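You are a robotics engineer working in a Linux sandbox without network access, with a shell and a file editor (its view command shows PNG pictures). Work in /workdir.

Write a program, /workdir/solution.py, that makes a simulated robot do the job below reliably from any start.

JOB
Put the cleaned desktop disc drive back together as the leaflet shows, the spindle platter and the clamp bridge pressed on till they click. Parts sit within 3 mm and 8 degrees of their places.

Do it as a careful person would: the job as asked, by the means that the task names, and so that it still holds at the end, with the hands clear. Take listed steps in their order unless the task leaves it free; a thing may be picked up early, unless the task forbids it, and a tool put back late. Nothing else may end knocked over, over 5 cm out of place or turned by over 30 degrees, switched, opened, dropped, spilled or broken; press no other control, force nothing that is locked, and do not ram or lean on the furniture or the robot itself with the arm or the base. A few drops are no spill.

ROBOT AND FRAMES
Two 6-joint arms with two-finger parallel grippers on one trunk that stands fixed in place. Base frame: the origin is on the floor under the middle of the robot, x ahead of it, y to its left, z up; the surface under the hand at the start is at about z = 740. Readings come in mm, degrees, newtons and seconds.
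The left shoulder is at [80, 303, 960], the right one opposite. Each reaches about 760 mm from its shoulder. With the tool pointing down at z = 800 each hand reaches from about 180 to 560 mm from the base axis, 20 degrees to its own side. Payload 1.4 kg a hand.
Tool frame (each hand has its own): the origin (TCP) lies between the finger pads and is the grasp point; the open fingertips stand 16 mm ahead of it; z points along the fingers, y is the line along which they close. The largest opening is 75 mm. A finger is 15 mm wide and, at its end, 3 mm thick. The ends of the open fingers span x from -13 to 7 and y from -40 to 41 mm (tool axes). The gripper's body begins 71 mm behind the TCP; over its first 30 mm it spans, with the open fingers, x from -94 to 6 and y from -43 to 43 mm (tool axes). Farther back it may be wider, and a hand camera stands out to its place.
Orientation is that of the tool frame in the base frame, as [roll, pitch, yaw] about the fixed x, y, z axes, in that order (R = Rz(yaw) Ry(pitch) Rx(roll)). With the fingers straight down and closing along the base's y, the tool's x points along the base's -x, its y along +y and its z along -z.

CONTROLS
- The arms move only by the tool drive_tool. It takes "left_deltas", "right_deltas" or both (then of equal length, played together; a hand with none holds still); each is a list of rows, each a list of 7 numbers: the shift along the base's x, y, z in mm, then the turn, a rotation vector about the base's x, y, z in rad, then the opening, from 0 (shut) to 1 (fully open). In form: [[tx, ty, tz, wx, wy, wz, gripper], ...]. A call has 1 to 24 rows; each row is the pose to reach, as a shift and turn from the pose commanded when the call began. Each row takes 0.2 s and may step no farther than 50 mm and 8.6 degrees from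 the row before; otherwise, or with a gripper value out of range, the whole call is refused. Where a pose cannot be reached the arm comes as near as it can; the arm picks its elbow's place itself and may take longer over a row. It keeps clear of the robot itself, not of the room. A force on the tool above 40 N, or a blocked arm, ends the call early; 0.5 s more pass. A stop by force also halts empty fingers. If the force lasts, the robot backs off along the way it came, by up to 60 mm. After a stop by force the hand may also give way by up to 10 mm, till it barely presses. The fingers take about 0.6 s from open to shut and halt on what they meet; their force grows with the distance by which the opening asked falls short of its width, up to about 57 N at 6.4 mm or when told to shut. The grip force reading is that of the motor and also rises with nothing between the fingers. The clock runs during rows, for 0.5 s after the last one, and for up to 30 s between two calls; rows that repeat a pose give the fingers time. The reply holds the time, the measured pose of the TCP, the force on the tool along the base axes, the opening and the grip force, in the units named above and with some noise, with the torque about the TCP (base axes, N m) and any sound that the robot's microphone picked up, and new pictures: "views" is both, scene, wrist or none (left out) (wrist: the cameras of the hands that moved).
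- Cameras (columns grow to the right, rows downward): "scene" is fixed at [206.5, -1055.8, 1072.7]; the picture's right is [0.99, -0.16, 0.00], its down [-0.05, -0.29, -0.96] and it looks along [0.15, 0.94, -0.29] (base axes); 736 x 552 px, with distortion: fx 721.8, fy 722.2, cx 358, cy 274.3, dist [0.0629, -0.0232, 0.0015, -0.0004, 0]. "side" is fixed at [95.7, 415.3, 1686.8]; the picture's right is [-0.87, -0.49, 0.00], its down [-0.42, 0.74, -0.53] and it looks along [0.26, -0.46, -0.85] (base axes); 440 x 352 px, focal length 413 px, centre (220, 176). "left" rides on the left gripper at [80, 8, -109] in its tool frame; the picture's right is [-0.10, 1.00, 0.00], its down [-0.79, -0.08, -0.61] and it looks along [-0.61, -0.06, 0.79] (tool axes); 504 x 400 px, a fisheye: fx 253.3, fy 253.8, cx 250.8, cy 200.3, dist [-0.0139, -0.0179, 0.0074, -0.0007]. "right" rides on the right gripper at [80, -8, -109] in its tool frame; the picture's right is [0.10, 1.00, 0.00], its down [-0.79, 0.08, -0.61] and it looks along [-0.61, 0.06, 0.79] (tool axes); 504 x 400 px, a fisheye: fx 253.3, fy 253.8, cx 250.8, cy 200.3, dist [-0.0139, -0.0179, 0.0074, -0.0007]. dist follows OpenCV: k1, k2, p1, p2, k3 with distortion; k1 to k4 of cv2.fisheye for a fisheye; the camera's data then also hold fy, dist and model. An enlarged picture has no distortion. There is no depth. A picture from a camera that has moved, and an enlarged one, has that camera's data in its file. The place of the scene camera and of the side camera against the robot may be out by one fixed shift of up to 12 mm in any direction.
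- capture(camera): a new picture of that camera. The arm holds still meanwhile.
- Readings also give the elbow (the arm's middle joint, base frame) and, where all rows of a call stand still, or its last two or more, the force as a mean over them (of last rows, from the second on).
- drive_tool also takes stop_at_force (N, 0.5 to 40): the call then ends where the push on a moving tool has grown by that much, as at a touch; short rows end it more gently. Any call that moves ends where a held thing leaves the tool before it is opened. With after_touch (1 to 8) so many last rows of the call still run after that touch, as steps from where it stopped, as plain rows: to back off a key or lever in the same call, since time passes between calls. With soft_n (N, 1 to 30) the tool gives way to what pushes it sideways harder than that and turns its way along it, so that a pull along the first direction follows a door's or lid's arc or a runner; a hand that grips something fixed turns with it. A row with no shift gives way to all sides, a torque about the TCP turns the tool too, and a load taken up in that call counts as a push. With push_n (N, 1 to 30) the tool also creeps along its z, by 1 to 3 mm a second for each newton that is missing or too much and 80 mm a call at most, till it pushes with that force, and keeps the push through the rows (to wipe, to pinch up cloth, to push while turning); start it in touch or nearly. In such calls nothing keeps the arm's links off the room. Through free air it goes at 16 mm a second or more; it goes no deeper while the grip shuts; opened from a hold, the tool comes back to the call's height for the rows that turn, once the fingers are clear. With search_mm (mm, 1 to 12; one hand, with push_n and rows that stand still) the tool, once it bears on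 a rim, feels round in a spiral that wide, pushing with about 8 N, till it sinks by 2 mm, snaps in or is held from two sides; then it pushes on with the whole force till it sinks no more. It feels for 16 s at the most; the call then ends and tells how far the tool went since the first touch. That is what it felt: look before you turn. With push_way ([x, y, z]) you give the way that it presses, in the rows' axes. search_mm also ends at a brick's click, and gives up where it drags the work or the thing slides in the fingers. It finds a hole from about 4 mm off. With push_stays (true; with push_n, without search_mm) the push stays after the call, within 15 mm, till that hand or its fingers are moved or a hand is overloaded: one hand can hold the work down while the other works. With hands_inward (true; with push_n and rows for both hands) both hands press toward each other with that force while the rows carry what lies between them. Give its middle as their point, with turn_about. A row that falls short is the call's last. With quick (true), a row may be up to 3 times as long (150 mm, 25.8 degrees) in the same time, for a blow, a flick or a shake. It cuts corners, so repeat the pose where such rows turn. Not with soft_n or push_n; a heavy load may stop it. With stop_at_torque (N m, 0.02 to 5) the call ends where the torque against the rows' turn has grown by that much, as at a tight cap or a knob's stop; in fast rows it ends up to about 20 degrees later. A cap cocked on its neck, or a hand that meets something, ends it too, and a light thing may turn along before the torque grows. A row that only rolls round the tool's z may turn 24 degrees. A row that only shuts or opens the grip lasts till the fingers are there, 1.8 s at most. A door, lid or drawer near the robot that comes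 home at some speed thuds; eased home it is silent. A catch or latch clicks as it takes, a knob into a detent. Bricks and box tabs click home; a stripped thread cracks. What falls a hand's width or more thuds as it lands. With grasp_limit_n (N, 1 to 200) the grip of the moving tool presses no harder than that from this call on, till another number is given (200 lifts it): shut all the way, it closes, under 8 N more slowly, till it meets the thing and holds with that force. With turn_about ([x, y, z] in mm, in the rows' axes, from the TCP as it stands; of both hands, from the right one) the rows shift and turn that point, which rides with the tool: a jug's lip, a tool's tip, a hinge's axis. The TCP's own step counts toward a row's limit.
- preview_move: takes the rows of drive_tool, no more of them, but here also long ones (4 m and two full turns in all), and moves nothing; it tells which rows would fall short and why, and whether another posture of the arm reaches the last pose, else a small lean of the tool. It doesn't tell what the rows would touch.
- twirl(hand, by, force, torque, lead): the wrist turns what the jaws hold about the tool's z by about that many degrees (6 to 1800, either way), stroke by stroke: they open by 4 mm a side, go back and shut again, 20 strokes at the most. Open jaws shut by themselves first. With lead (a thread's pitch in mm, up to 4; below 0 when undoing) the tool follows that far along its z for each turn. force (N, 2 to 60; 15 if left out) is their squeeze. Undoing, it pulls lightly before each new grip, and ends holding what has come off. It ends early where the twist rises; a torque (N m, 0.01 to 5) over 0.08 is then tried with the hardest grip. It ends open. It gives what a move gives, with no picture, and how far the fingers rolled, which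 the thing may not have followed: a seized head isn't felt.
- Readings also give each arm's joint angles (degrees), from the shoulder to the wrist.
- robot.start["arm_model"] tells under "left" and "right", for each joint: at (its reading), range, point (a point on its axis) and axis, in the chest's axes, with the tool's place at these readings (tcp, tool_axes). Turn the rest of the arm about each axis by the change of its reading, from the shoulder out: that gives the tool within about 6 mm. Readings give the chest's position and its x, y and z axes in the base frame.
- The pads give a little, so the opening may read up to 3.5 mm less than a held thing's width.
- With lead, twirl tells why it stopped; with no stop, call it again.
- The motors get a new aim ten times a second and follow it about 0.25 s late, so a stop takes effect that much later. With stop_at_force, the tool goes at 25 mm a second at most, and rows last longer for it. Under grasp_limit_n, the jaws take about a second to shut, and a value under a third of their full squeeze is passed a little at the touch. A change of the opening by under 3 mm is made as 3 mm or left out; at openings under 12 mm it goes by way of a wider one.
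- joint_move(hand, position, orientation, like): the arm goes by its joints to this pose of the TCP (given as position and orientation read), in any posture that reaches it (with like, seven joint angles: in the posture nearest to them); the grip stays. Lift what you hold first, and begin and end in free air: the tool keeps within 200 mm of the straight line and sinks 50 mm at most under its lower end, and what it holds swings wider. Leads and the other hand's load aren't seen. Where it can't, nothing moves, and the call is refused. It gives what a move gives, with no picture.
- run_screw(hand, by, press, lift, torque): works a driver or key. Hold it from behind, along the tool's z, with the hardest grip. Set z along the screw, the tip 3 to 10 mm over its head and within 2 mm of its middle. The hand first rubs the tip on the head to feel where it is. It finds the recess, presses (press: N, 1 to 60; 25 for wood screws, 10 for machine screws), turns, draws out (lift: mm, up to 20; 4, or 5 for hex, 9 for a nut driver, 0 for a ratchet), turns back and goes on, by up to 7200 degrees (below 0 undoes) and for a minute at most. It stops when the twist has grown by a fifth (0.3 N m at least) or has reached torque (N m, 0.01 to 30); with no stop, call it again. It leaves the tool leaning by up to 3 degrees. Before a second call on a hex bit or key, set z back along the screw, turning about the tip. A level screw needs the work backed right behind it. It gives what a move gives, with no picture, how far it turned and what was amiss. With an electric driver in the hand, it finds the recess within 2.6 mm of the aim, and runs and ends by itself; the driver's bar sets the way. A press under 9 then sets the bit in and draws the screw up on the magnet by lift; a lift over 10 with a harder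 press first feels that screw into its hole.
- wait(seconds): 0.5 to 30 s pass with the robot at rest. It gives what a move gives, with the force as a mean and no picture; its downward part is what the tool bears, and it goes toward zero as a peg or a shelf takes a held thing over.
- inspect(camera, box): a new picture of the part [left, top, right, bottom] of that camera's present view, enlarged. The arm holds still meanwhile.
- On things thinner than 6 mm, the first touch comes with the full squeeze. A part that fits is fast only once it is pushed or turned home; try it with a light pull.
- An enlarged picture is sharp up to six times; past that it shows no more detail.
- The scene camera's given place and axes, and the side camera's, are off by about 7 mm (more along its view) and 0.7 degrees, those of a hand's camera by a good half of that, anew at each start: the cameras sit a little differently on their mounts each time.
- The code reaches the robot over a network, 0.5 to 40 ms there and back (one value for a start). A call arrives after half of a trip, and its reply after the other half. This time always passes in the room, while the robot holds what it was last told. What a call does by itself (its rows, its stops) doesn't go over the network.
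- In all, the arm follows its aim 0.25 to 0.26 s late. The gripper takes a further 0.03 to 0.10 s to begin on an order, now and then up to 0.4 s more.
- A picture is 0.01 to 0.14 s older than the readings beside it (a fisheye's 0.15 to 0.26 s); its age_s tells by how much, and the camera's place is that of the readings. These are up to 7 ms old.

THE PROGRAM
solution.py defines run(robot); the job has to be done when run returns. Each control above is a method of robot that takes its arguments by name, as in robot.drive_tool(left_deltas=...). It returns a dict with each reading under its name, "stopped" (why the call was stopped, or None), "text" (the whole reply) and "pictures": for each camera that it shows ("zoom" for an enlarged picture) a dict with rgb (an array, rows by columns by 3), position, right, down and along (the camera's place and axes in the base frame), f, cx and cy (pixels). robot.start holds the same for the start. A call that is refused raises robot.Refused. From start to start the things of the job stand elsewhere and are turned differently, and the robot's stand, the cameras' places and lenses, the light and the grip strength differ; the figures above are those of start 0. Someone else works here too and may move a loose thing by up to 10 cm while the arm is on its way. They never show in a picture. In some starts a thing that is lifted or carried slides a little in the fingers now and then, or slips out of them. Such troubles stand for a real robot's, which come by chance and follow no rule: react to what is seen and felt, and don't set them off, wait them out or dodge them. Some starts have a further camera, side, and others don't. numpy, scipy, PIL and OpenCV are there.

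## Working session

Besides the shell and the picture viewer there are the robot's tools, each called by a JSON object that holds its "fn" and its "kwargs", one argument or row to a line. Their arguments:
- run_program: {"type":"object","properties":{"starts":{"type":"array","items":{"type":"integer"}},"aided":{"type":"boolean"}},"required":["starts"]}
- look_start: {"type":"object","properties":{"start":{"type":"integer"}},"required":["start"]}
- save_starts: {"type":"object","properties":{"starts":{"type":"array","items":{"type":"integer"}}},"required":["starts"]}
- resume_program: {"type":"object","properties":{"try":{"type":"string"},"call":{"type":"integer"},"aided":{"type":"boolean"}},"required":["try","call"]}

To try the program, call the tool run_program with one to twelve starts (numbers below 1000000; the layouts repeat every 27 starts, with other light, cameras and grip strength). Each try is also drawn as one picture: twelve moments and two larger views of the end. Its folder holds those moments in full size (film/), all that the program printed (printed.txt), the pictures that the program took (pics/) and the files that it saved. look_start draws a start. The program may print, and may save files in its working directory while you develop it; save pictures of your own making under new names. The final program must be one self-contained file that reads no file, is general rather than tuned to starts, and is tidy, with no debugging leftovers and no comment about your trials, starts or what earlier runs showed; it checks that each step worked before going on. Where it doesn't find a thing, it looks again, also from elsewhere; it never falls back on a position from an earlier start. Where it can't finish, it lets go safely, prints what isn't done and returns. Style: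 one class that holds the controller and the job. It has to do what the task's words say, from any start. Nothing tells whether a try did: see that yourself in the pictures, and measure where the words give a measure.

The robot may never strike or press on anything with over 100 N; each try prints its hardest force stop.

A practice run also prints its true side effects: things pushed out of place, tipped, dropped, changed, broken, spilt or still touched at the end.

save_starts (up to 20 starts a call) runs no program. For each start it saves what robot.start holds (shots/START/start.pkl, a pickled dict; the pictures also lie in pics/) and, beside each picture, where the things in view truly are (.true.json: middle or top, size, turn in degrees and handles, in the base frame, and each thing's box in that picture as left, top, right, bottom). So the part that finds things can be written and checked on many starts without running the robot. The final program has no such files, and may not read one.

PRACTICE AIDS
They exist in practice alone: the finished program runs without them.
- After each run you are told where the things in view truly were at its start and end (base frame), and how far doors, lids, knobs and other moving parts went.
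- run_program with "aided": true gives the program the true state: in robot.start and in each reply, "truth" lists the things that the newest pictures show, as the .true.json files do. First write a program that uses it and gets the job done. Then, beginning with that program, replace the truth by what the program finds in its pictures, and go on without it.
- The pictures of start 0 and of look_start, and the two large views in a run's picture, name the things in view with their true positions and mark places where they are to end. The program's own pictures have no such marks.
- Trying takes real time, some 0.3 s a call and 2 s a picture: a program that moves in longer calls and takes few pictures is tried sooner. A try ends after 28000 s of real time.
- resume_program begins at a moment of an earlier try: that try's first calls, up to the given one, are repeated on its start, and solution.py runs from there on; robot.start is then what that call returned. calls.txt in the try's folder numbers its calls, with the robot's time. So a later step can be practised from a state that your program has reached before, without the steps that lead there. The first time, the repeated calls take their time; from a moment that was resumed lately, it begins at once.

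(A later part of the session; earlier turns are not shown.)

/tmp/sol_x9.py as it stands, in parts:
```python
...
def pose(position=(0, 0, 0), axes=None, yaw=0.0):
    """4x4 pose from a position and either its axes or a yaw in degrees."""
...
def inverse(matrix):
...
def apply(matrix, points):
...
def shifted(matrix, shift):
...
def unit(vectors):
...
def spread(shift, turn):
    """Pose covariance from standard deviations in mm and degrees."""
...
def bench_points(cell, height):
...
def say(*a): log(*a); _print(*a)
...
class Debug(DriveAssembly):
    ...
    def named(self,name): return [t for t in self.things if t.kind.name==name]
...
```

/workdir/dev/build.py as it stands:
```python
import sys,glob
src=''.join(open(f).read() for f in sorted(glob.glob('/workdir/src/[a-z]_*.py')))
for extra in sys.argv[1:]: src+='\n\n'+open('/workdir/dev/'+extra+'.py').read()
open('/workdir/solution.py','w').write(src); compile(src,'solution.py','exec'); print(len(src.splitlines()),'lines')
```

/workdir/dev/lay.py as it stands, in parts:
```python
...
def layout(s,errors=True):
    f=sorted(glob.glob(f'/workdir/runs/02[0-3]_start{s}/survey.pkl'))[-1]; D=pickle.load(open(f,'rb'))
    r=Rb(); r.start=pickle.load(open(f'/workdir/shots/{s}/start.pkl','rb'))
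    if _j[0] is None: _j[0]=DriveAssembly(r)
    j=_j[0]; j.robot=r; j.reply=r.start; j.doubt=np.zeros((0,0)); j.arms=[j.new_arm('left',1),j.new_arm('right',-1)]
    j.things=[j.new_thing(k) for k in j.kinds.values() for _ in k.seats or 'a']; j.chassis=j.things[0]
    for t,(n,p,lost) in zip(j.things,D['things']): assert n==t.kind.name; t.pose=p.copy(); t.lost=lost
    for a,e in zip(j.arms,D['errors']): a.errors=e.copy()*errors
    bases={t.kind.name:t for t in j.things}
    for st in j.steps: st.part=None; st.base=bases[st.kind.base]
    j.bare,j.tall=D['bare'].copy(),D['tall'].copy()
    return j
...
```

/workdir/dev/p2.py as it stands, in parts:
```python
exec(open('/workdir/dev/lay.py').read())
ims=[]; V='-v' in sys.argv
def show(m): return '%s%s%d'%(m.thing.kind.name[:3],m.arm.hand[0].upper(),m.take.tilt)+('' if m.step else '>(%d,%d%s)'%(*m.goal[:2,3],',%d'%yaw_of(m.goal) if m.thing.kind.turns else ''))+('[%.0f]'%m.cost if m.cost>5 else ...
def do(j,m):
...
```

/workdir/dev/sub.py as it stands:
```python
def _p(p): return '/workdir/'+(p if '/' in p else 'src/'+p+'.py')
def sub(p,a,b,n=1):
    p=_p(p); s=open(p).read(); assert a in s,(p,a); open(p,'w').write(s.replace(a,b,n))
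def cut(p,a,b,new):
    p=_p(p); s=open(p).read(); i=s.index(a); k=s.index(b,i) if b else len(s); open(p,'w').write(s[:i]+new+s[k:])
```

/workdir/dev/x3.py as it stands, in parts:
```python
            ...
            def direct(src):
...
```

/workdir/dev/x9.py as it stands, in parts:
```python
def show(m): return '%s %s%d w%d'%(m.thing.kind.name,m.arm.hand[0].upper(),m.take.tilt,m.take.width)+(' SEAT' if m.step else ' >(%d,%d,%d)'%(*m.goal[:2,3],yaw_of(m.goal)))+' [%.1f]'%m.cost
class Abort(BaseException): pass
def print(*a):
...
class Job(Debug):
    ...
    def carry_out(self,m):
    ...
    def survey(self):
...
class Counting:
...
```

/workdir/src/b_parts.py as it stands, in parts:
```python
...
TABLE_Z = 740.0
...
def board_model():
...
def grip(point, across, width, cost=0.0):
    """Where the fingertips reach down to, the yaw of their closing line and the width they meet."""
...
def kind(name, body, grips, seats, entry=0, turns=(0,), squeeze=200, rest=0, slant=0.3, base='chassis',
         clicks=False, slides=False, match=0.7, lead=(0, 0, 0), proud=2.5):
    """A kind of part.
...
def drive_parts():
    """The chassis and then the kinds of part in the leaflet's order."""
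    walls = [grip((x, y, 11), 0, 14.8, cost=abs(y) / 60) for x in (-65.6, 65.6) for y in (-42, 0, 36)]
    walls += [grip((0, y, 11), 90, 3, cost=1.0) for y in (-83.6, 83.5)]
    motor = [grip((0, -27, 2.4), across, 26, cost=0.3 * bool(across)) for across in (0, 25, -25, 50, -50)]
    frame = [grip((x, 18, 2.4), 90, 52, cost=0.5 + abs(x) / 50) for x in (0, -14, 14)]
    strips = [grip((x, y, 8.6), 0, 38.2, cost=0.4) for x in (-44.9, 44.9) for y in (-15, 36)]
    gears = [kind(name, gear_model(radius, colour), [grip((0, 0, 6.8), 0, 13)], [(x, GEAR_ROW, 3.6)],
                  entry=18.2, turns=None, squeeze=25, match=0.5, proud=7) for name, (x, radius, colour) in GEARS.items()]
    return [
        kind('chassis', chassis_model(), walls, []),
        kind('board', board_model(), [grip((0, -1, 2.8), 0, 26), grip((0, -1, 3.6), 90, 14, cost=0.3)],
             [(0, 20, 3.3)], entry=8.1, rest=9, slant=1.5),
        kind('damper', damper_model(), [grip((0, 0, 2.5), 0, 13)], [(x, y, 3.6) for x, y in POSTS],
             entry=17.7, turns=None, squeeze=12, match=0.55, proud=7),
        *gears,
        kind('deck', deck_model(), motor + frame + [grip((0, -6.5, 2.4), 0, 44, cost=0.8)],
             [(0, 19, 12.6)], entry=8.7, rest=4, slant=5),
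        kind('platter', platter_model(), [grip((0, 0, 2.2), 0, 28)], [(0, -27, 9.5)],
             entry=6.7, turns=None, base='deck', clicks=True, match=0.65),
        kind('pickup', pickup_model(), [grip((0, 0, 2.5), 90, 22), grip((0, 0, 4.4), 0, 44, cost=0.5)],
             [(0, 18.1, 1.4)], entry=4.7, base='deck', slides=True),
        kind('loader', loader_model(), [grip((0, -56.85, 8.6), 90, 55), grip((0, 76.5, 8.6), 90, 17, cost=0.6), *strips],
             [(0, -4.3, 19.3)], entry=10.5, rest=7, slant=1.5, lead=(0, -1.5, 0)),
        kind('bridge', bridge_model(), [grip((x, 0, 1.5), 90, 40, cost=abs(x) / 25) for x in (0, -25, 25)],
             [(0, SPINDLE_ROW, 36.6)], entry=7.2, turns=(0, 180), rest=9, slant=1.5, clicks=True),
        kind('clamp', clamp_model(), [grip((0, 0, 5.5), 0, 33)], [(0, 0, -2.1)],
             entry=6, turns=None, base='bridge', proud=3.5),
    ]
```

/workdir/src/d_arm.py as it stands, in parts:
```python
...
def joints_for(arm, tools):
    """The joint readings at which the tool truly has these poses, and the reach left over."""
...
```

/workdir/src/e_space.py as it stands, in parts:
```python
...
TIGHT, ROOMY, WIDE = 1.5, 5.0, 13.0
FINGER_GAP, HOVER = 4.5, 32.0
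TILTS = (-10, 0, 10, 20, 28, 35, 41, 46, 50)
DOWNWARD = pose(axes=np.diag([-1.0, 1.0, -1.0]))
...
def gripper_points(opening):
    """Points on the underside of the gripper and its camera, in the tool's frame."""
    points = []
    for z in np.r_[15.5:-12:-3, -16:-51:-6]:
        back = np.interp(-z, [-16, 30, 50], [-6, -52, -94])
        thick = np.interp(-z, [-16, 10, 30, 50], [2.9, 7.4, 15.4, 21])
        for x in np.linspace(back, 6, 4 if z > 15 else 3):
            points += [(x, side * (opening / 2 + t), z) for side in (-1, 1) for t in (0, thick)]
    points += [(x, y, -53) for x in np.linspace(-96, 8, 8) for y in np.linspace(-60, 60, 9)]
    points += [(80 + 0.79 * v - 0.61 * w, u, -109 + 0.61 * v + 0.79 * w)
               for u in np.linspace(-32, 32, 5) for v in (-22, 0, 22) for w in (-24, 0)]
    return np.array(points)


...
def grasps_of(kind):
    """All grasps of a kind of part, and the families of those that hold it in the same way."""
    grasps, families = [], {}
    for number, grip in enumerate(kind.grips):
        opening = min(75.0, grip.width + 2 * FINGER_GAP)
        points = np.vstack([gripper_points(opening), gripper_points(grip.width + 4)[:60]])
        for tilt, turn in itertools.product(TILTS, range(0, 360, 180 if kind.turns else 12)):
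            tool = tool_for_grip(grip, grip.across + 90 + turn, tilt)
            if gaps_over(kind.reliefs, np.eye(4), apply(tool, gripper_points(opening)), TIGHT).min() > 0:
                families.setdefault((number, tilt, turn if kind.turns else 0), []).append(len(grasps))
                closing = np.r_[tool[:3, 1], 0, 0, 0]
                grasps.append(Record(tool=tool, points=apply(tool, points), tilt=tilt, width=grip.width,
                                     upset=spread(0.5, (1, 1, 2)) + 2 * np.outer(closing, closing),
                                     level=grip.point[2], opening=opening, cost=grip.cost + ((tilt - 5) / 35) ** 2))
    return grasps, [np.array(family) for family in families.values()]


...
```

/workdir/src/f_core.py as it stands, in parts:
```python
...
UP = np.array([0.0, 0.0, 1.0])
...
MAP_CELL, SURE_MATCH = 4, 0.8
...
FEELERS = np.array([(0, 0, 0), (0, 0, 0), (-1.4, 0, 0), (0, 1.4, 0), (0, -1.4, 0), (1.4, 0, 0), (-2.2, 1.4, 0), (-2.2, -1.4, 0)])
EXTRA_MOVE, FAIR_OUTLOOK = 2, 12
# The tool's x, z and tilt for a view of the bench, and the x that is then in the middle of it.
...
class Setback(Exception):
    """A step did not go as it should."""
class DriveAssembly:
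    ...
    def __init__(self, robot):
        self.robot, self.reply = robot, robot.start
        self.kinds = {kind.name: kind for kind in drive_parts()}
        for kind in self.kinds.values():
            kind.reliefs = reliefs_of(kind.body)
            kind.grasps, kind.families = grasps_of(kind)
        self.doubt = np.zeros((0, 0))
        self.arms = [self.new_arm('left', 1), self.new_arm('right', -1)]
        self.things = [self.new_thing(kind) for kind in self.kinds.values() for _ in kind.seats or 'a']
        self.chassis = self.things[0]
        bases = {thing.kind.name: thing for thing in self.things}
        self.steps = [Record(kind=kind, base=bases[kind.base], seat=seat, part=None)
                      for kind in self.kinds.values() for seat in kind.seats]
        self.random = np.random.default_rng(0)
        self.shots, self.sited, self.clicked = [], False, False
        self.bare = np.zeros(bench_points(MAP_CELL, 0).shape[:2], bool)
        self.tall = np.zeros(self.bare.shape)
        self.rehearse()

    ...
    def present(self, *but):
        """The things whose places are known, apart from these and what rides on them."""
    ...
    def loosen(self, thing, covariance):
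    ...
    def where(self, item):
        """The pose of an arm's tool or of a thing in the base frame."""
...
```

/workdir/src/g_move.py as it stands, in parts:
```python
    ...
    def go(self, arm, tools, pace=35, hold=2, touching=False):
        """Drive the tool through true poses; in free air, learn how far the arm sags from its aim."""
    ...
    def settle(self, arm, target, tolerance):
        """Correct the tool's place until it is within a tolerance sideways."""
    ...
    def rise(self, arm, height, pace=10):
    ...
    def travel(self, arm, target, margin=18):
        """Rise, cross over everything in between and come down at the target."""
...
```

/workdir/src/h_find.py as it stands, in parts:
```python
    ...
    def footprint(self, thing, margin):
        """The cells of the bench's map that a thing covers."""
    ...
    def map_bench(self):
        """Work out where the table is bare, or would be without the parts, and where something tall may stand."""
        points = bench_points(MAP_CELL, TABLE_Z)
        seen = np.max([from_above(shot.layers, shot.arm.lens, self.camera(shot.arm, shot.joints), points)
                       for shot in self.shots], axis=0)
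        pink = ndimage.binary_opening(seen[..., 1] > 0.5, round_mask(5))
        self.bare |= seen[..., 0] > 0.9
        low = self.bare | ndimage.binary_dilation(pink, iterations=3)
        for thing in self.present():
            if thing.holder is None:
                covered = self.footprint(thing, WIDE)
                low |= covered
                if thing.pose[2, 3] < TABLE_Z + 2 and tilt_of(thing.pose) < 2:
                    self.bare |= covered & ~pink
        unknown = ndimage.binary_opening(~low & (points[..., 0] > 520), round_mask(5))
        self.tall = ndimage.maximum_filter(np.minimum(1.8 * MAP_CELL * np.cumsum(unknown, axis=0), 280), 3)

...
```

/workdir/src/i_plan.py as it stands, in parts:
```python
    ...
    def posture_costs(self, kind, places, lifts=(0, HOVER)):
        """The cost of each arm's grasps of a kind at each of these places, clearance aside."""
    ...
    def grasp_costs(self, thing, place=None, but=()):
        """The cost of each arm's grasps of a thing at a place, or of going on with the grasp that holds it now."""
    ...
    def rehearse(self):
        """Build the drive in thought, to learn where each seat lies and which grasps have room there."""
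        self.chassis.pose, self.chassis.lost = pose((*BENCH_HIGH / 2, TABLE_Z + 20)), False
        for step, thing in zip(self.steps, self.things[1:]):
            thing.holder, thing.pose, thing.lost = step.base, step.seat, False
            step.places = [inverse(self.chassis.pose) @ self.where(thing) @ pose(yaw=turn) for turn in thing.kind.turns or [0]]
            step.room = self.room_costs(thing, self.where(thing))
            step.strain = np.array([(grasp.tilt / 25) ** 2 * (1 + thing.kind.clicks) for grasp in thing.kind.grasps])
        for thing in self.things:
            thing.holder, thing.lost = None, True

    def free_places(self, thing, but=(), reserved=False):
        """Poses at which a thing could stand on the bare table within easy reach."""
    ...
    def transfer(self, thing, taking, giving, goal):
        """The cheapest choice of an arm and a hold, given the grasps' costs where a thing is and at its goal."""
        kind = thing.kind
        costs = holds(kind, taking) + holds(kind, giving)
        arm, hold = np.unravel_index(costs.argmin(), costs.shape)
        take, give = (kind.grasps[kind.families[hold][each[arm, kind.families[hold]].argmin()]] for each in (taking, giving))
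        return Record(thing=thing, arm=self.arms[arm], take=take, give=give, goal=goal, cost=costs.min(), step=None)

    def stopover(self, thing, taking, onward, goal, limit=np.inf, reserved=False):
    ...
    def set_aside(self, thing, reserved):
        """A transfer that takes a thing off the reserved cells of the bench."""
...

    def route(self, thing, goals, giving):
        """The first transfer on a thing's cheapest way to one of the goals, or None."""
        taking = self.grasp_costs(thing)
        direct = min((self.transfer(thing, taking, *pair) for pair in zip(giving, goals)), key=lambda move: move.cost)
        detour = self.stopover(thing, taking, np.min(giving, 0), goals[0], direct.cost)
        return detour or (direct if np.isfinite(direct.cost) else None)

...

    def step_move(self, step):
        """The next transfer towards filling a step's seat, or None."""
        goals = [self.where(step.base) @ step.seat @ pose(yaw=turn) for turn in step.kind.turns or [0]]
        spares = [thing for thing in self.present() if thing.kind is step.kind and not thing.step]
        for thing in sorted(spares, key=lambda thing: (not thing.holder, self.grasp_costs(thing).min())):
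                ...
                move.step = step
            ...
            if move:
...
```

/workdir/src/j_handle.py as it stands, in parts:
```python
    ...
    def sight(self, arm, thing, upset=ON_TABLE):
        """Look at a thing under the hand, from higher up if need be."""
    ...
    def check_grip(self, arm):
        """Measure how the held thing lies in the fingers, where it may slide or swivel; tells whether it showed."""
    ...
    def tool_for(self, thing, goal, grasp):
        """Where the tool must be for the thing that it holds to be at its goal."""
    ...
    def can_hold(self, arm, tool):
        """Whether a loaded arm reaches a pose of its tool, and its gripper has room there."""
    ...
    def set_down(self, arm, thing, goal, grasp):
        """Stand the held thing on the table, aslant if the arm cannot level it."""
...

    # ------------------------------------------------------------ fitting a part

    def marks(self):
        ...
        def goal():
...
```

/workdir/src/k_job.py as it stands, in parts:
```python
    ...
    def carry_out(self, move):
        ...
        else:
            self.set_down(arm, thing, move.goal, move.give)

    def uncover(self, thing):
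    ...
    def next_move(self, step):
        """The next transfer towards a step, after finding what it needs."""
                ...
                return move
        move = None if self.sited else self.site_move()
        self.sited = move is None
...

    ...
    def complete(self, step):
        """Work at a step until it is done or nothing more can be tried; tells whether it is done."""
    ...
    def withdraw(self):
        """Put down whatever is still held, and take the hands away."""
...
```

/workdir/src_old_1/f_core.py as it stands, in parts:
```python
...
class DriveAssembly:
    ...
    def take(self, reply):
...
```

```bash
cd /workdir; export OMP_NUM_THREADS=1 OPENBLAS_NUM_THREADS=1; cat src/k_job.py | head -5; cat > /tmp/e.py <<'EOF'
exec(open('/workdir/dev/sub.py').read())
sub('e_space','TILTS = (-10, 0, 10, 20, 28, 35, 41, 46, 50)','TILTS = (-10, 0, 10, 20, 28, 35, 41, 46, 50, 53)')
sub('e_space','for u in np.linspace(-32, 32, 5) for v in (-22, 0, 22) for w in (-24, 0)]','for u in np.linspace(-28, 28, 5) for v in (-16, 0, 16) for w in (-26, 0)]')
sub('e_space','level=grip.point[2], opening=opening,','level=grip.point[2], lever=np.hypot(*grip.point[:2]), opening=opening,')
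sub('b_parts',"kind('board', board_model(), [grip((0, -1, 2.8), 0, 26), grip((0, -1, 3.6), 90, 14, cost=0.3)],","kind('board', board_model(), [grip((0, -1, 2.8), 0, 26), *socket],")
sub('b_parts',"    motor = [","    socket = [grip((x, -1, 3.6), 90, 14, cost=0.3 + abs(x) / 8) for x in (0, -8, 8)]\n    motor = [")
sub('b_parts',"[grip((x, 0, 1.5), 90, 40, cost=abs(x) / 25) for x in (0, -25, 25)]","[grip((x, 0, 1.5), 90, 40, cost=abs(x) ** 0.5 / 5) for x in (0, -25, 25, -50, 50)]")
sub('i_plan',"""            step.strain = np.array([(grasp.tilt / 25) ** 2 * (1 + thing.kind.clicks) for grasp in thing.kind.grasps])
""","""            step.strain = np.array([(grasp.tilt / 25) ** 2 * (1 + thing.kind.clicks) + thing.kind.clicks * (grasp.lever / 28) ** 4
                                    for grasp in thing.kind.grasps])
""")
sub('i_plan',"cost=costs.min(), step=None)","cost=costs.min(),\n                      step=None, raked=None)")
sub('i_plan',"""    def step_move(""","""    def rake_move(self, thing):
        \"\"\"The next transfer towards raking a thing in with the bridge, or None.\"\"\"
        place, bridge = self.where(thing)[:3, 3], self.named('bridge')
        outward = place - self.arms[place[1] < 0].links.base
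        lane = pose(place, yaw=np.degrees(np.arctan2(outward[1], outward[0])))
        cells = apply(inverse(lane), bench_points(MAP_CELL, TABLE_Z))
        reserved = (np.abs(cells[..., 1]) < 45) & (np.abs(cells[..., 0] + 100) < 185)
        in_way = [other for other in self.present(thing, bridge) if (self.footprint(other, TIGHT) & reserved).any()]
        if in_way and not bridge.holder:
            return self.set_aside(min(in_way, key=lambda other: self.where(other)[0, 3]), reserved)
        goals = [lane, lane @ pose(yaw=180)]
        move = self.route(bridge, goals, [self.grasp_costs(bridge, goal, [thing]) for goal in goals], reserved)
        if move and any(move.goal is goal for goal in goals):
            move.raked = thing
        return move

    def step_move(""")
sub('i_plan',"def route(self, thing, goals, giving):","def route(self, thing, goals, giving, reserved=False):")
sub('i_plan',"goals[0], direct.cost)","goals[0], direct.cost, reserved)")
sub('i_plan',"self.arms[place[1] < 0]","self.arms[int(place[1] < 0)]")
sub('i_plan',"if in_way and not bridge.holder:","if in_way:")
sub('i_plan',"self.named('bridge')","self.bases['bridge']")
sub('f_core',"        bases = {","        self.bases = {")
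sub('f_core',"base=bases[","base=self.bases[")
sub('k_job',"""        else:
            self.set_down(""","""        elif move.raked:
            self.rake(arm, move.raked, move.goal, move.give)
        else:
            self.set_down(""")
sub('k_job',"""        move = None if self.sited""","""        for thing in self.present():
            if thing.kind.name == 'damper' and self.posture_costs(thing.kind, self.where(thing)).min() > FAR_FETCHED:
                move = not thing.step and self.rake_move(thing)
                if move:
                    return move
        move = None if self.sited""")
sub('f_core',"EXTRA_MOVE, FAIR_OUTLOOK = 2, 12","EXTRA_MOVE, FAR_FETCHED, FAIR_OUTLOOK = 2, 4, 12")
sub('j_handle',"""    # ------------------------------------------------------------ fitting a part
""","""    def rake(self, arm, thing, goal, grasp):
        \"\"\"Lay the held bridge with its hole over a thing that is out of reach, and draw the thing nearer.\"\"\"
        def target(height, drawn=0):
            place = pose(self.where(thing)[:3, 3] + UP * height + inward * drawn, goal[:3, :3])
            return self.tool_for(arm.load, place, grasp)

        inward = unit((arm.links.base - goal[:3, 3]) * [1, 1, 0])
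        self.travel(arm, target(45))
        if not (self.check_grip(arm) and self.can_hold(arm, target(12))):
            raise Setback('the bridge has slid in the fingers')
        self.sight(arm, thing)
        self.go(arm, [target(14)], pace=6)
        self.settle(arm, target(14), 1.5)
        self.go(arm, [target(1.5), target(1.5, 72), target(1.5, 65)], pace=4, touching=True)
        thing.pose = shifted(thing.pose, inward * 65)
        self.loosen(thing, spread((4, 4, 0), 0))
        self.rise(arm, 45, pace=5)
        self.sight(arm, thing)

    # ------------------------------------------------------------ fitting a part
""")
sub('dev/lay.py',"    bases={t.kind.name:t for t in j.things}","    j.bases=bases={t.kind.name:t for t in j.things}")
EOF
python3 /tmp/e.py; cat > dev/p3.py <<'EOF'
exec(open('/workdir/dev/p2.py').read().split('for s in [int')[0])
def do2(j,m):
    if m.raked:
        m.raked.pose=shifted(m.raked.pose,65*unit((m.arm.links.base-m.goal[:3,3])*[1,1,0])); t=m.thing
        t.pose=inverse(m.take.tool); t.holder=m.arm; m.arm.load=t; m.arm.hold=m.take; m.arm.joints=joints_for(m.arm,shifted(m.goal@m.give.tool,UP*45))[0]
    else:
        if m.arm.load: m.arm.load=None
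        m.thing.holder=None; do(j,m)
for s in [int(a) for a in sys.argv[1:]] or range(27):
    j=layout(s); j.sited=False; t0=time.time(); out=[]
    for t in j.things:
        if t.lost: t.lost=False; t.pose=j.free_places(t)[0]
    for st in j.steps:
        for k in range(14):
            m=j.next_move(st)
            if not m: out.append('FAIL-'+st.kind.name); break
            out.append(show(m)+('RAKE' if m.raked else '')+('l%d'%m.take.lever if m.thing.kind.name=='bridge' and m.take.lever else '')); do2(j,m)
            if st.part: break
        if not st.part: break
    print(s,'%.0fs'%(time.time()-t0),' '.join(out),flush=True)
EOF
python3 dev/build.py; (timeout 560 python3 dev/p3.py 6 0 1 2 3 4 5 7 8 9 10 11 12 13 > /tmp/pa.txt 2>&1 & timeout 560 python3 dev/p3.py 14 15 16 17 18 19 20 21 22 23 24 25 26 > /tmp/pb.txt 2>&1; wait); cat /tmp/pa.txt /tmp/pb.txt | cut -c1-400
```

```text
    # ------------------------------------------------------------ the job

    def carry_out(self, move):
        arm, thing = move.arm, move.thing
1980 lines
6 18s damR41>(578,-176) briL28>(362,66,-120)[9] briR46>(769,-233,-174)[5]RAKEl50 briR46>(578,-440,140)l50 chaL10>(434,22,-140) boaR10 damR20 damR20 damR35 damR46>(470,-132) damR0 yelR10 redR10 whiL46>(434,176) whiL0 decR0 plaR46>(470,-132) plaR0 picR0 loaL20 briR20 claL0
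0 4s boaR28>(542,-374,-80) boaR0 damR-10 damR0 damR0 damR0 yelR28 redR0 whiR0 decR28 plaR0 picR10 loaR0 briL10>(326,88,119)l25 briR0 claR0
1 20s whiL10>(362,88) damR10>(488,-132) chaR28>(452,-22,-140) boaR0 damR20 damR0 damR20 damR28 yelR0 redR10 whiL0 decR20 plaR53>(524,-154) plaR10 picR0 loaL20 briL0 claL10
2 15s decL0>(308,154,0) chaR10>(398,-22,-59) boaR28 damR10 damR0 damR0 damR35>(452,-110) damR0 yelR0 redR0 whiR0 decL0 plaR0 picR10 loaL0 briL10 claL0
3 9s chaL0>(416,0,-100) boaR10 damR20 damR-10 damR20 damL28 yelR0 redR0 whiR20 decR0 plaR35>(506,-154) plaR0 picR10 loaL10 briL0 claL0
4 14s chaL10>(416,22,-19) boaR10 damL-10 damR28 damR35>(488,-154) damR0 damL35 yelR0 redR50>(452,-132) redR0 whiR0 decL35>(524,154,160) decL0 plaR0 picR20 loaL10 briL10 claL0
5 16s damR10>(362,-66) chaL10>(416,44,40) boaR10 damL-10 damR20 damL0 damL0 yelR20 redR10 whiR10 decR0 plaL0 picR0 loaL0 briL0 claL0
7 14s whiR0>(398,-132) chaL10>(452,0,-140) boaR0 damR20 damR0 damL0 damR28 yelR10 redL10 whiR20 decR0 plaR10 picR0 loaL20 briL20 claL10
8 10s chaL0>(308,88,20) boaR10 damL-10 damR10>(362,-22) damL-10 damR0 damR28 yelL10 redL28 whiR0 decR0 plaL0 picR10 loaL0 briL0 claL0
9 16s decR0>(434,-286,100) chaL0>(362,-22,-100) boaR35 damR10 damR28 damL35>(452,88) damL0 damL41>(488,-66) damR10 yelR10 redR10 whiL10 decR0 plaR0 picR0 loaL0 briL0 claL0
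10 15s yelL10>(326,66) chaR10>(434,-22,-80) boaR46>(560,-330,-120)[6] boaR10 damR20 damR-10 damR0 damR0 yelR0 redR0 whiL50>(416,88) whiL0 decR0 plaR0 picR10 loaL10 briL10 claL10
11 16s chaR46>(488,-462,119) boaR41>(452,-110,-80)[6] boaR0 damR-10 damR-10 damR41 decR0>(416,-132,160) damR0 yelR10 redR10 whiR20 decR0 plaR10 picR28 loaL10>(452,-22,160) loaR0 briL20>(452,-22,160) briR10 claL10>(434,0) claR10
12 15s chaR10>(470,-110,-140) boaR28 damR10 damR-10 damR28 damR28 yelR0 redR20 whiR10 decR10 plaR0 picR0 loaR0 briL10>(326,-110,100) briR0 claR0
13 16s decR0>(434,-506,40) chaR41>(452,-220,180) boaR20 damR10 damR-10 damR20 damR0 yelR20 redR10 whiR0 decR0 plaR0 picR10 loaR0 briL20>(434,-66,-19) briR0 claL10>(380,-44) claR0
14 22s yelR0>(434,-132) redR10>(308,-66) chaL-10>(434,66,-140) boaR20 damL20 damR10 damR28 damL20 yelR10 redL0 whiL0 decR-10 plaL0 picL28 loaL10 briL0 claL0
15 26s redL0>(434,154) damR10>(488,-110) chaL20>(452,0,-80) boaR20 damL0 damR-10 damR0 damR46>(470,-110) damR0 yelR0 redL0 whiL0 decR20 plaR28>(488,-154) plaR0 picR20 loaL20 briL10 claL10
16 17s damL10>(290,44) chaL0>(380,132,-40) boaR20 damR10>(308,0) damL-10 damL10 damL0 damL10 yelR20 redR0 whiR10 decL10 plaR20 picL0 loaL0 briL0 claL10
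17 9s chaR41>(488,-440,180) boaR0 damR10 damR-10 damR20 damR28 yelR10 redR28 whiR10 decR0 plaR0 picR0 loaL0>(488,22,-100) loaR10 briL10>(416,0,-19) briR0 claR0
18 15s decR20>(542,-462,59) chaR10>(398,-330,80) boaR53>(488,-66,-59)[8] boaR0 damR-10 damR-10 damR0 damR0 yelR0 redR0 whiR0 decR20 plaR-10 picR0 loaL20>(506,-66,-160) loaR0 briL0>(398,0,0) briR0 claR0
19 15s damL0>(290,132) chaL0>(380,44,-40) boaR20 damL-10 damL10 damL0 damR41>(434,-66) damR0 yelR0 redR0 whiL0 decR20 plaR0 picR0 loaL0 briL10 claL0
20 9s chaL10>(434,0,-120) boaR20 damR20 damR0 damR20 damL41>(308,0) damR0 yelL0 redR10 whiR10 decR0 plaR0 picR41>(452,-176,0)[5] picR10 loaL10 briL0 claL10
21 9s chaL10>(398,22,40) boaR10 damR-10 damR10 damR20 damR20 yelR10 redR20 whiR10 decR0 plaR0 picR0 loaL10 briL0 claR28
22 15s chaL0>(398,88,-19) boaR20 damR10>(308,0) damL-10 damL10 damR28 damR35 yelR0 redL0 whiL0 decR10 plaL0 picR28>(326,-22,80) picL0 loaL10 briL10 claL0
23 22s picR0>(344,-110,20) damL10>(434,-22) chaL0>(362,44,-59) boaR20 damL-10 damR0 damR0 damR0 yelR46>(434,-66) yelR0 redR0 whiL10 decR20 plaR0 picR10 loaL0 briL0 claL0
24 16s plaR10>(434,-66) chaL0>(344,44,0) boaR20 damL-10 damR10 damR0 damL20 yelR35 redR0 whiR0 decR20 plaR0 picR10 loaL0 briL28>(452,264,180) briL0 claL0
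25 10s chaR0>(470,-110,0) boaR0 damR-10 damR10 damR0 damR20 yelR0 redR0 whiR0 decR0 plaR0 picR10 loaR35 briL28>(290,-44,100)l25 briR0 claR0
26 9s chaL20>(434,-22,-40) boaR10 damL0 damR20 damR0 damR0 yelR20 redR0 whiR0 decR0 plaR10 picR0 loaL0 briL10 claR10
```

```bash
cd /workdir; sed -i "s/+(' SEAT' if m.step else/+(' RAKE' if m.raked else ' SEAT' if m.step else/" dev/x9.py; cat > dev/x19.py <<'EOF'
class Job2(Job):
    def build(self):
        self.survey()
        far=max((t for t in self.present() if t.kind.name in('platter','board','damper')),key=lambda t:self.posture_costs(t.kind,self.where(t)).min())
        say('far',far.kind.name,self.posture_costs(far.kind,self.where(far)).min().round(1))
        if far.kind.name=='platter':
            m=self.set_aside(far,False); self.carry_out(m)
        else:
            for step in self.steps[:1 if far.kind.name=='board' else 5]:
                if not self.complete(step): break
        self.withdraw()
def run(robot):
    j=Job2(Counting(robot))
    try: j.build()
    except Abort: pass
EOF
python3 dev/build.py debug x9 x19
```

```text
2131 lines
```

{"fn": "run_program", "kwargs": {
  "starts": [6,33,60,99,45,55,28],
  "aided": true
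}}

```text
start 6: the program ran to its end; ended at 428 s after 395 calls; force stops 0; side effects: none; picture: runs/045_start6/film.png
truly, at the start (base frame, mm): drive chassis middle [482.0, -40.0, 762.0], turned -97.0 degrees; controller board middle [553.0, -331.0, 753.0], turned -88.0 degrees; rubber damper middle [653.0, -182.0, 744.0], turned 145.0 degrees; rubber damper middle [686.0, -234.0, 744.0], turned 166.0 degrees; rubber damper middle [412.0, -215.0, 744.0], turned -22.0 degrees; rubber damper middle [769.0, -236.0, 744.0], turned 58.0 degrees; motor deck middle [468.0, -479.0, 748.0], turned -162.0 degrees; laser pickup middle [335.0, -180.0, 745.0], turned 90.0 degrees; large gear middle [672.0, -8.0, 747.0], turned -4.0 degrees; small gear middle [502.0, -184.0, 747.0], turned 26.0 degrees; medium gear middle [379.0, -319.0, 747.0], turned 93.0 degrees; disc loader middle [571.0, 147.0, 756.0], turned -72.0 degrees; clamp disc middle [343.0, -51.0, 746.0], turned 124.0 degrees; spindle platter middle [687.0, -417.0, 745.0], turned -99.0 degrees; clamp bridge middle [664.0, 284.0, 753.0], turned -3.0 degrees; antistatic pad middle [553.0, -331.0, 744.0], turned -88.0 degrees
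truly, at the end (base frame, mm): drive chassis middle [482.0, -40.0, 762.0], turned -97.0 degrees; controller board middle [502.0, -42.0, 748.0], turned -97.0 degrees; rubber damper middle [538.0, -85.0, 748.0], turned 140.0 degrees; rubber damper middle [455.0, -75.0, 748.0], turned 153.0 degrees; rubber damper middle [548.0, -10.0, 748.0], turned -17.0 degrees; rubber damper middle [464.0, 1.0, 748.0], turned 77.0 degrees; motor deck middle [468.0, -479.0, 748.0], turned -162.0 degrees; laser pickup middle [335.0, -180.0, 745.0], turned 90.0 degrees; large gear middle [672.0, -8.0, 747.0], turned -4.0 degrees; small gear middle [502.0, -184.0, 747.0], turned 26.0 degrees; medium gear middle [379.0, -319.0, 747.0], turned 93.0 degrees; disc loader middle [571.0, 147.0, 756.0], turned -72.0 degrees; clamp disc middle [343.0, -51.0, 746.0], turned 124.0 degrees; spindle platter middle [687.0, -417.0, 745.0], turned -99.0 degrees; clamp bridge middle [471.0, -244.0, 744.0], turned -160.0 degrees; antistatic pad middle [553.0, -331.0, 744.0], turned -88.0 degrees
far damper inf
f151 Setback: the damper has slipped out of the fingers.
f182 Setback: the damper was not gripped well.

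start 33: the program ran to its end; ended at 469 s after 435 calls; force stops 0; side effects: none; picture: runs/045_start33/film.png
truly, at the start (base frame, mm): drive chassis middle [482.0, -40.0, 762.0], turned -97.0 degrees; controller board middle [553.0, -331.0, 753.0], turned -88.0 degrees; rubber damper middle [653.0, -182.0, 744.0], turned 145.0 degrees; rubber damper middle [686.0, -234.0, 744.0], turned 166.0 degrees; rubber damper middle [412.0, -215.0, 744.0], turned -22.0 degrees; rubber damper middle [769.0, -236.0, 744.0], turned 58.0 degrees; motor deck middle [468.0, -479.0, 748.0], turned -162.0 degrees; laser pickup middle [335.0, -180.0, 745.0], turned 90.0 degrees; large gear middle [672.0, -8.0, 747.0], turned -4.0 degrees; small gear middle [502.0, -184.0, 747.0], turned 26.0 degrees; medium gear middle [379.0, -319.0, 747.0], turned 93.0 degrees; disc loader middle [571.0, 147.0, 756.0], turned -72.0 degrees; clamp disc middle [343.0, -51.0, 746.0], turned 124.0 degrees; spindle platter middle [687.0, -417.0, 745.0], turned -99.0 degrees; clamp bridge middle [664.0, 284.0, 753.0], turned -3.0 degrees; antistatic pad middle [593.0, -235.0, 745.0], turned -90.0 degrees
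truly, at the end (base frame, mm): drive chassis middle [468.0, -92.0, 762.0], turned -79.0 degrees; controller board middle [487.0, -88.0, 748.0], turned -79.0 degrees; rubber damper middle [439.0, -58.0, 748.0], turned -133.0 degrees; rubber damper middle [536.0, -117.0, 748.0], turned 167.0 degrees; rubber damper middle [522.0, -43.0, 748.0], turned -26.0 degrees; rubber damper middle [453.0, -133.0, 748.0], turned 111.0 degrees; motor deck middle [468.0, -479.0, 748.0], turned -162.0 degrees; laser pickup middle [335.0, -180.0, 745.0], turned 90.0 degrees; large gear middle [672.0, -8.0, 747.0], turned -4.0 degrees; small gear middle [502.0, -184.0, 747.0], turned 26.0 degrees; medium gear middle [379.0, -319.0, 747.0], turned 93.0 degrees; disc loader middle [571.0, 147.0, 756.0], turned -72.0 degrees; clamp disc middle [343.0, -51.0, 746.0], turned 124.0 degrees; spindle platter middle [687.0, -417.0, 745.0], turned -99.0 degrees; clamp bridge middle [364.0, 62.0, 744.0], turned -100.0 degrees; antistatic pad middle [553.0, -331.0, 744.0], turned -88.0 degrees
far damper inf
f109 Setback: the bridge has slid in the fingers.
f237 Setback: the damper has slid in the fingers.

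start 60: the program ran to its end; ended at 427 s after 405 calls; force stops 0; side effects: none; picture: runs/045_start60/film.png
truly, at the start (base frame, mm): drive chassis middle [482.0, -40.0, 762.0], turned -97.0 degrees; controller board middle [553.0, -331.0, 753.0], turned -88.0 degrees; rubber damper middle [653.0, -181.0, 744.0], turned 145.0 degrees; rubber damper middle [686.0, -234.0, 744.0], turned 166.0 degrees; rubber damper middle [412.0, -215.0, 744.0], turned -22.0 degrees; rubber damper middle [769.0, -236.0, 744.0], turned 58.0 degrees; motor deck middle [469.0, -479.0, 748.0], turned -162.0 degrees; laser pickup middle [335.0, -180.0, 745.0], turned 90.0 degrees; large gear middle [672.0, -8.0, 747.0], turned -4.0 degrees; small gear middle [502.0, -183.0, 747.0], turned 26.0 degrees; medium gear middle [379.0, -319.0, 747.0], turned 93.0 degrees; disc loader middle [571.0, 148.0, 756.0], turned -72.0 degrees; clamp disc middle [343.0, -51.0, 746.0], turned 124.0 degrees; spindle platter middle [687.0, -417.0, 745.0], turned -99.0 degrees; clamp bridge middle [664.0, 285.0, 753.0], turned -3.0 degrees; antistatic pad middle [575.0, 149.0, 747.0], turned -72.0 degrees
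truly, at the end (base frame, mm): drive chassis middle [454.0, -82.0, 762.0], turned -40.0 degrees; controller board middle [467.0, -66.0, 748.0], turned -41.0 degrees; rubber damper middle [411.0, -74.0, 748.0], turned 136.0 degrees; rubber damper middle [523.0, -59.0, 748.0], turned -158.0 degrees; rubber damper middle [465.0, -10.0, 748.0], turned -101.0 degrees; rubber damper middle [469.0, -124.0, 748.0], turned 165.0 degrees; motor deck middle [469.0, -479.0, 748.0], turned -162.0 degrees; laser pickup middle [335.0, -180.0, 745.0], turned 90.0 degrees; large gear middle [672.0, -8.0, 747.0], turned -4.0 degrees; small gear middle [548.0, -149.0, 747.0], turned 6.0 degrees; medium gear middle [379.0, -319.0, 747.0], turned 93.0 degrees; disc loader middle [571.0, 148.0, 756.0], turned -72.0 degrees; clamp disc middle [343.0, -51.0, 746.0], turned 124.0 degrees; spindle platter middle [687.0, -417.0, 745.0], turned -99.0 degrees; clamp bridge middle [473.0, -257.0, 744.0], turned 180.0 degrees; antistatic pad middle [553.0, -331.0, 744.0], turned -88.0 degrees
far damper inf
f090 Setback: the damper was not gripped well.

start 99: the program ran to its end; ended at 212 s after 199 calls; force stops 0; side effects: none; picture: runs/045_start99/film.png
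truly, at the start (base frame, mm): drive chassis middle [560.0, -84.0, 762.0], turned -111.0 degrees; controller board middle [697.0, -388.0, 753.0], turned -54.0 degrees; rubber damper middle [424.0, -233.0, 744.0], turned -110.0 degrees; rubber damper middle [359.0, -148.0, 744.0], turned -102.0 degrees; rubber damper middle [448.0, -459.0, 744.0], turned -149.0 degrees; rubber damper middle [543.0, -353.0, 744.0], turned -75.0 degrees; motor deck middle [426.0, -351.0, 748.0], turned 84.0 degrees; laser pickup middle [369.0, -535.0, 745.0], turned 120.0 degrees; large gear middle [355.0, -82.0, 747.0], turned 127.0 degrees; small gear middle [407.0, -455.0, 747.0], turned 49.0 degrees; medium gear middle [499.0, -227.0, 747.0], turned -41.0 degrees; disc loader middle [497.0, 116.0, 756.0], turned -87.0 degrees; clamp disc middle [416.0, -112.0, 746.0], turned 83.0 degrees; spindle platter middle [526.0, -547.0, 745.0], turned -97.0 degrees; clamp bridge middle [519.0, 264.0, 753.0], turned 36.0 degrees; antistatic pad middle [501.0, 116.0, 747.0], turned -87.0 degrees
truly, at the end (base frame, mm): drive chassis middle [432.0, -65.0, 762.0], turned -120.0 degrees; controller board middle [449.0, -75.0, 748.0], turned -120.0 degrees; rubber damper middle [424.0, -233.0, 744.0], turned -110.0 degrees; rubber damper middle [359.0, -148.0, 744.0], turned -102.0 degrees; rubber damper middle [448.0, -459.0, 744.0], turned -149.0 degrees; rubber damper middle [543.0, -353.0, 744.0], turned -75.0 degrees; motor deck middle [426.0, -351.0, 748.0], turned 84.0 degrees; laser pickup middle [369.0, -535.0, 745.0], turned 120.0 degrees; large gear middle [358.0, -196.0, 747.0], turned 115.0 degrees; small gear middle [407.0, -455.0, 747.0], turned 49.0 degrees; medium gear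 middle [499.0, -227.0, 747.0], turned -41.0 degrees; disc loader middle [497.0, 116.0, 756.0], turned -87.0 degrees; clamp disc middle [414.0, -195.0, 746.0], turned 71.0 degrees; spindle platter middle [526.0, -547.0, 745.0], turned -97.0 degrees; clamp bridge middle [519.0, 264.0, 753.0], turned 36.0 degrees; antistatic pad middle [519.0, 264.0, 744.0], turned -54.0 degrees
far board 3.4

start 45: the program ran to its end; ended at 270 s after 234 calls; force stops 0; side effects: none; picture: runs/045_start45/film.png
truly, at the start (base frame, mm): drive chassis middle [560.0, -84.0, 762.0], turned -111.0 degrees; controller board middle [697.0, -388.0, 753.0], turned -54.0 degrees; rubber damper middle [424.0, -233.0, 744.0], turned -110.0 degrees; rubber damper middle [359.0, -148.0, 744.0], turned -102.0 degrees; rubber damper middle [448.0, -459.0, 744.0], turned -149.0 degrees; rubber damper middle [543.0, -353.0, 744.0], turned -75.0 degrees; motor deck middle [426.0, -351.0, 748.0], turned 84.0 degrees; laser pickup middle [369.0, -535.0, 745.0], turned 120.0 degrees; large gear middle [355.0, -82.0, 747.0], turned 127.0 degrees; small gear middle [407.0, -455.0, 747.0], turned 49.0 degrees; medium gear middle [499.0, -227.0, 747.0], turned -41.0 degrees; disc loader middle [497.0, 116.0, 756.0], turned -87.0 degrees; clamp disc middle [416.0, -112.0, 746.0], turned 83.0 degrees; spindle platter middle [526.0, -547.0, 745.0], turned -97.0 degrees; clamp bridge middle [519.0, 264.0, 753.0], turned 36.0 degrees; antistatic pad middle [593.0, -285.0, 745.0], turned -90.0 degrees
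truly, at the end (base frame, mm): drive chassis middle [417.0, -65.0, 762.0], turned -120.0 degrees; controller board middle [434.0, -75.0, 748.0], turned -120.0 degrees; rubber damper middle [424.0, -233.0, 744.0], turned -110.0 degrees; rubber damper middle [360.0, -198.0, 744.0], turned -115.0 degrees; rubber damper middle [448.0, -459.0, 744.0], turned -149.0 degrees; rubber damper middle [543.0, -353.0, 744.0], turned -75.0 degrees; motor deck middle [426.0, -351.0, 748.0], turned 84.0 degrees; laser pickup middle [369.0, -535.0, 745.0], turned 120.0 degrees; large gear middle [345.0, 67.0, 747.0], turned 140.0 degrees; small gear middle [407.0, -455.0, 747.0], turned 49.0 degrees; medium gear middle [499.0, -227.0, 747.0], turned -41.0 degrees; disc loader middle [497.0, 116.0, 756.0], turned -87.0 degrees; clamp disc middle [416.0, -196.0, 746.0], turned 72.0 degrees; spindle platter middle [526.0, -547.0, 745.0], turned -97.0 degrees; clamp bridge middle [519.0, 264.0, 753.0], turned 36.0 degrees; antistatic pad middle [519.0, 264.0, 744.0], turned -54.0 degrees
far board 2.8

start 55: the program ran to its end; ended at 151 s after 202 calls; force stops 0; side effects: none; picture: runs/045_start55/film.png
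truly, at the start (base frame, mm): drive chassis middle [585.0, -37.0, 762.0], turned 173.0 degrees; controller board middle [475.0, -360.0, 753.0], turned -107.0 degrees; rubber damper middle [465.0, -58.0, 744.0], turned 169.0 degrees; rubber damper middle [450.0, -288.0, 744.0], turned -173.0 degrees; rubber damper middle [495.0, -465.0, 745.0], turned 114.0 degrees; rubber damper middle [611.0, -176.0, 744.0], turned -84.0 degrees; motor deck middle [514.0, -496.0, 754.0], turned 107.0 degrees; laser pickup middle [425.0, -188.0, 745.0], turned 105.0 degrees; large gear middle [392.0, -4.0, 747.0], turned -38.0 degrees; small gear middle [387.0, -481.0, 747.0], turned -54.0 degrees; medium gear middle [348.0, -207.0, 747.0], turned 116.0 degrees; disc loader middle [552.0, 180.0, 756.0], turned -89.0 degrees; clamp disc middle [429.0, 163.0, 746.0], turned 166.0 degrees; spindle platter middle [744.0, -285.0, 745.0], turned 61.0 degrees; clamp bridge middle [451.0, 320.0, 753.0], turned -18.0 degrees; antistatic pad middle [451.0, 320.0, 744.0], turned -108.0 degrees
truly, at the end (base frame, mm): drive chassis middle [585.0, -37.0, 762.0], turned 173.0 degrees; controller board middle [475.0, -360.0, 753.0], turned -107.0 degrees; rubber damper middle [465.0, -58.0, 744.0], turned 169.0 degrees; rubber damper middle [450.0, -288.0, 744.0], turned -173.0 degrees; rubber damper middle [495.0, -465.0, 745.0], turned 114.0 degrees; rubber damper middle [611.0, -176.0, 744.0], turned -84.0 degrees; motor deck middle [514.0, -496.0, 754.0], turned 107.0 degrees; laser pickup middle [425.0, -188.0, 745.0], turned 105.0 degrees; large gear middle [392.0, -4.0, 747.0], turned -38.0 degrees; small gear middle [387.0, -481.0, 747.0], turned -54.0 degrees; medium gear middle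 [348.0, -207.0, 747.0], turned 116.0 degrees; disc loader middle [552.0, 180.0, 756.0], turned -89.0 degrees; clamp disc middle [429.0, 163.0, 746.0], turned 166.0 degrees; spindle platter middle [570.0, -288.0, 745.0], turned 61.0 degrees; clamp bridge middle [451.0, 320.0, 753.0], turned -18.0 degrees; antistatic pad middle [451.0, 320.0, 744.0], turned -108.0 degrees
far platter 1.4

start 28: the program ran to its end; ended at 149 s after 197 calls; force stops 0; side effects: none; picture: runs/045_start28/film.png
truly, at the start (base frame, mm): drive chassis middle [585.0, -37.0, 762.0], turned 173.0 degrees; controller board middle [475.0, -360.0, 753.0], turned -107.0 degrees; rubber damper middle [465.0, -58.0, 744.0], turned 169.0 degrees; rubber damper middle [450.0, -288.0, 744.0], turned -173.0 degrees; rubber damper middle [495.0, -465.0, 745.0], turned 114.0 degrees; rubber damper middle [611.0, -176.0, 744.0], turned -84.0 degrees; motor deck middle [514.0, -496.0, 754.0], turned 107.0 degrees; laser pickup middle [425.0, -188.0, 745.0], turned 105.0 degrees; large gear middle [392.0, -4.0, 747.0], turned -38.0 degrees; small gear middle [387.0, -481.0, 747.0], turned -54.0 degrees; medium gear middle [348.0, -207.0, 747.0], turned 116.0 degrees; disc loader middle [552.0, 180.0, 756.0], turned -89.0 degrees; clamp disc middle [429.0, 163.0, 746.0], turned 166.0 degrees; spindle platter middle [744.0, -285.0, 745.0], turned 61.0 degrees; clamp bridge middle [451.0, 320.0, 753.0], turned -18.0 degrees; antistatic pad middle [451.0, 320.0, 744.0], turned -108.0 degrees
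truly, at the end (base frame, mm): drive chassis middle [585.0, -37.0, 762.0], turned 173.0 degrees; controller board middle [475.0, -360.0, 753.0], turned -107.0 degrees; rubber damper middle [465.0, -58.0, 744.0], turned 169.0 degrees; rubber damper middle [450.0, -288.0, 744.0], turned -173.0 degrees; rubber damper middle [495.0, -465.0, 745.0], turned 114.0 degrees; rubber damper middle [611.0, -176.0, 744.0], turned -84.0 degrees; motor deck middle [514.0, -496.0, 754.0], turned 107.0 degrees; laser pickup middle [425.0, -188.0, 745.0], turned 105.0 degrees; large gear middle [392.0, -4.0, 747.0], turned -38.0 degrees; small gear middle [387.0, -481.0, 747.0], turned -54.0 degrees; medium gear middle [348.0, -207.0, 747.0], turned 116.0 degrees; disc loader middle [552.0, 180.0, 756.0], turned -89.0 degrees; clamp disc middle [429.0, 163.0, 746.0], turned 166.0 degrees; spindle platter middle [574.0, -286.0, 745.0], turned 61.0 degrees; clamp bridge middle [451.0, 320.0, 753.0], turned -18.0 degrees; antistatic pad middle [451.0, 320.0, 744.0], turned -108.0 degrees
far platter 1.4
```

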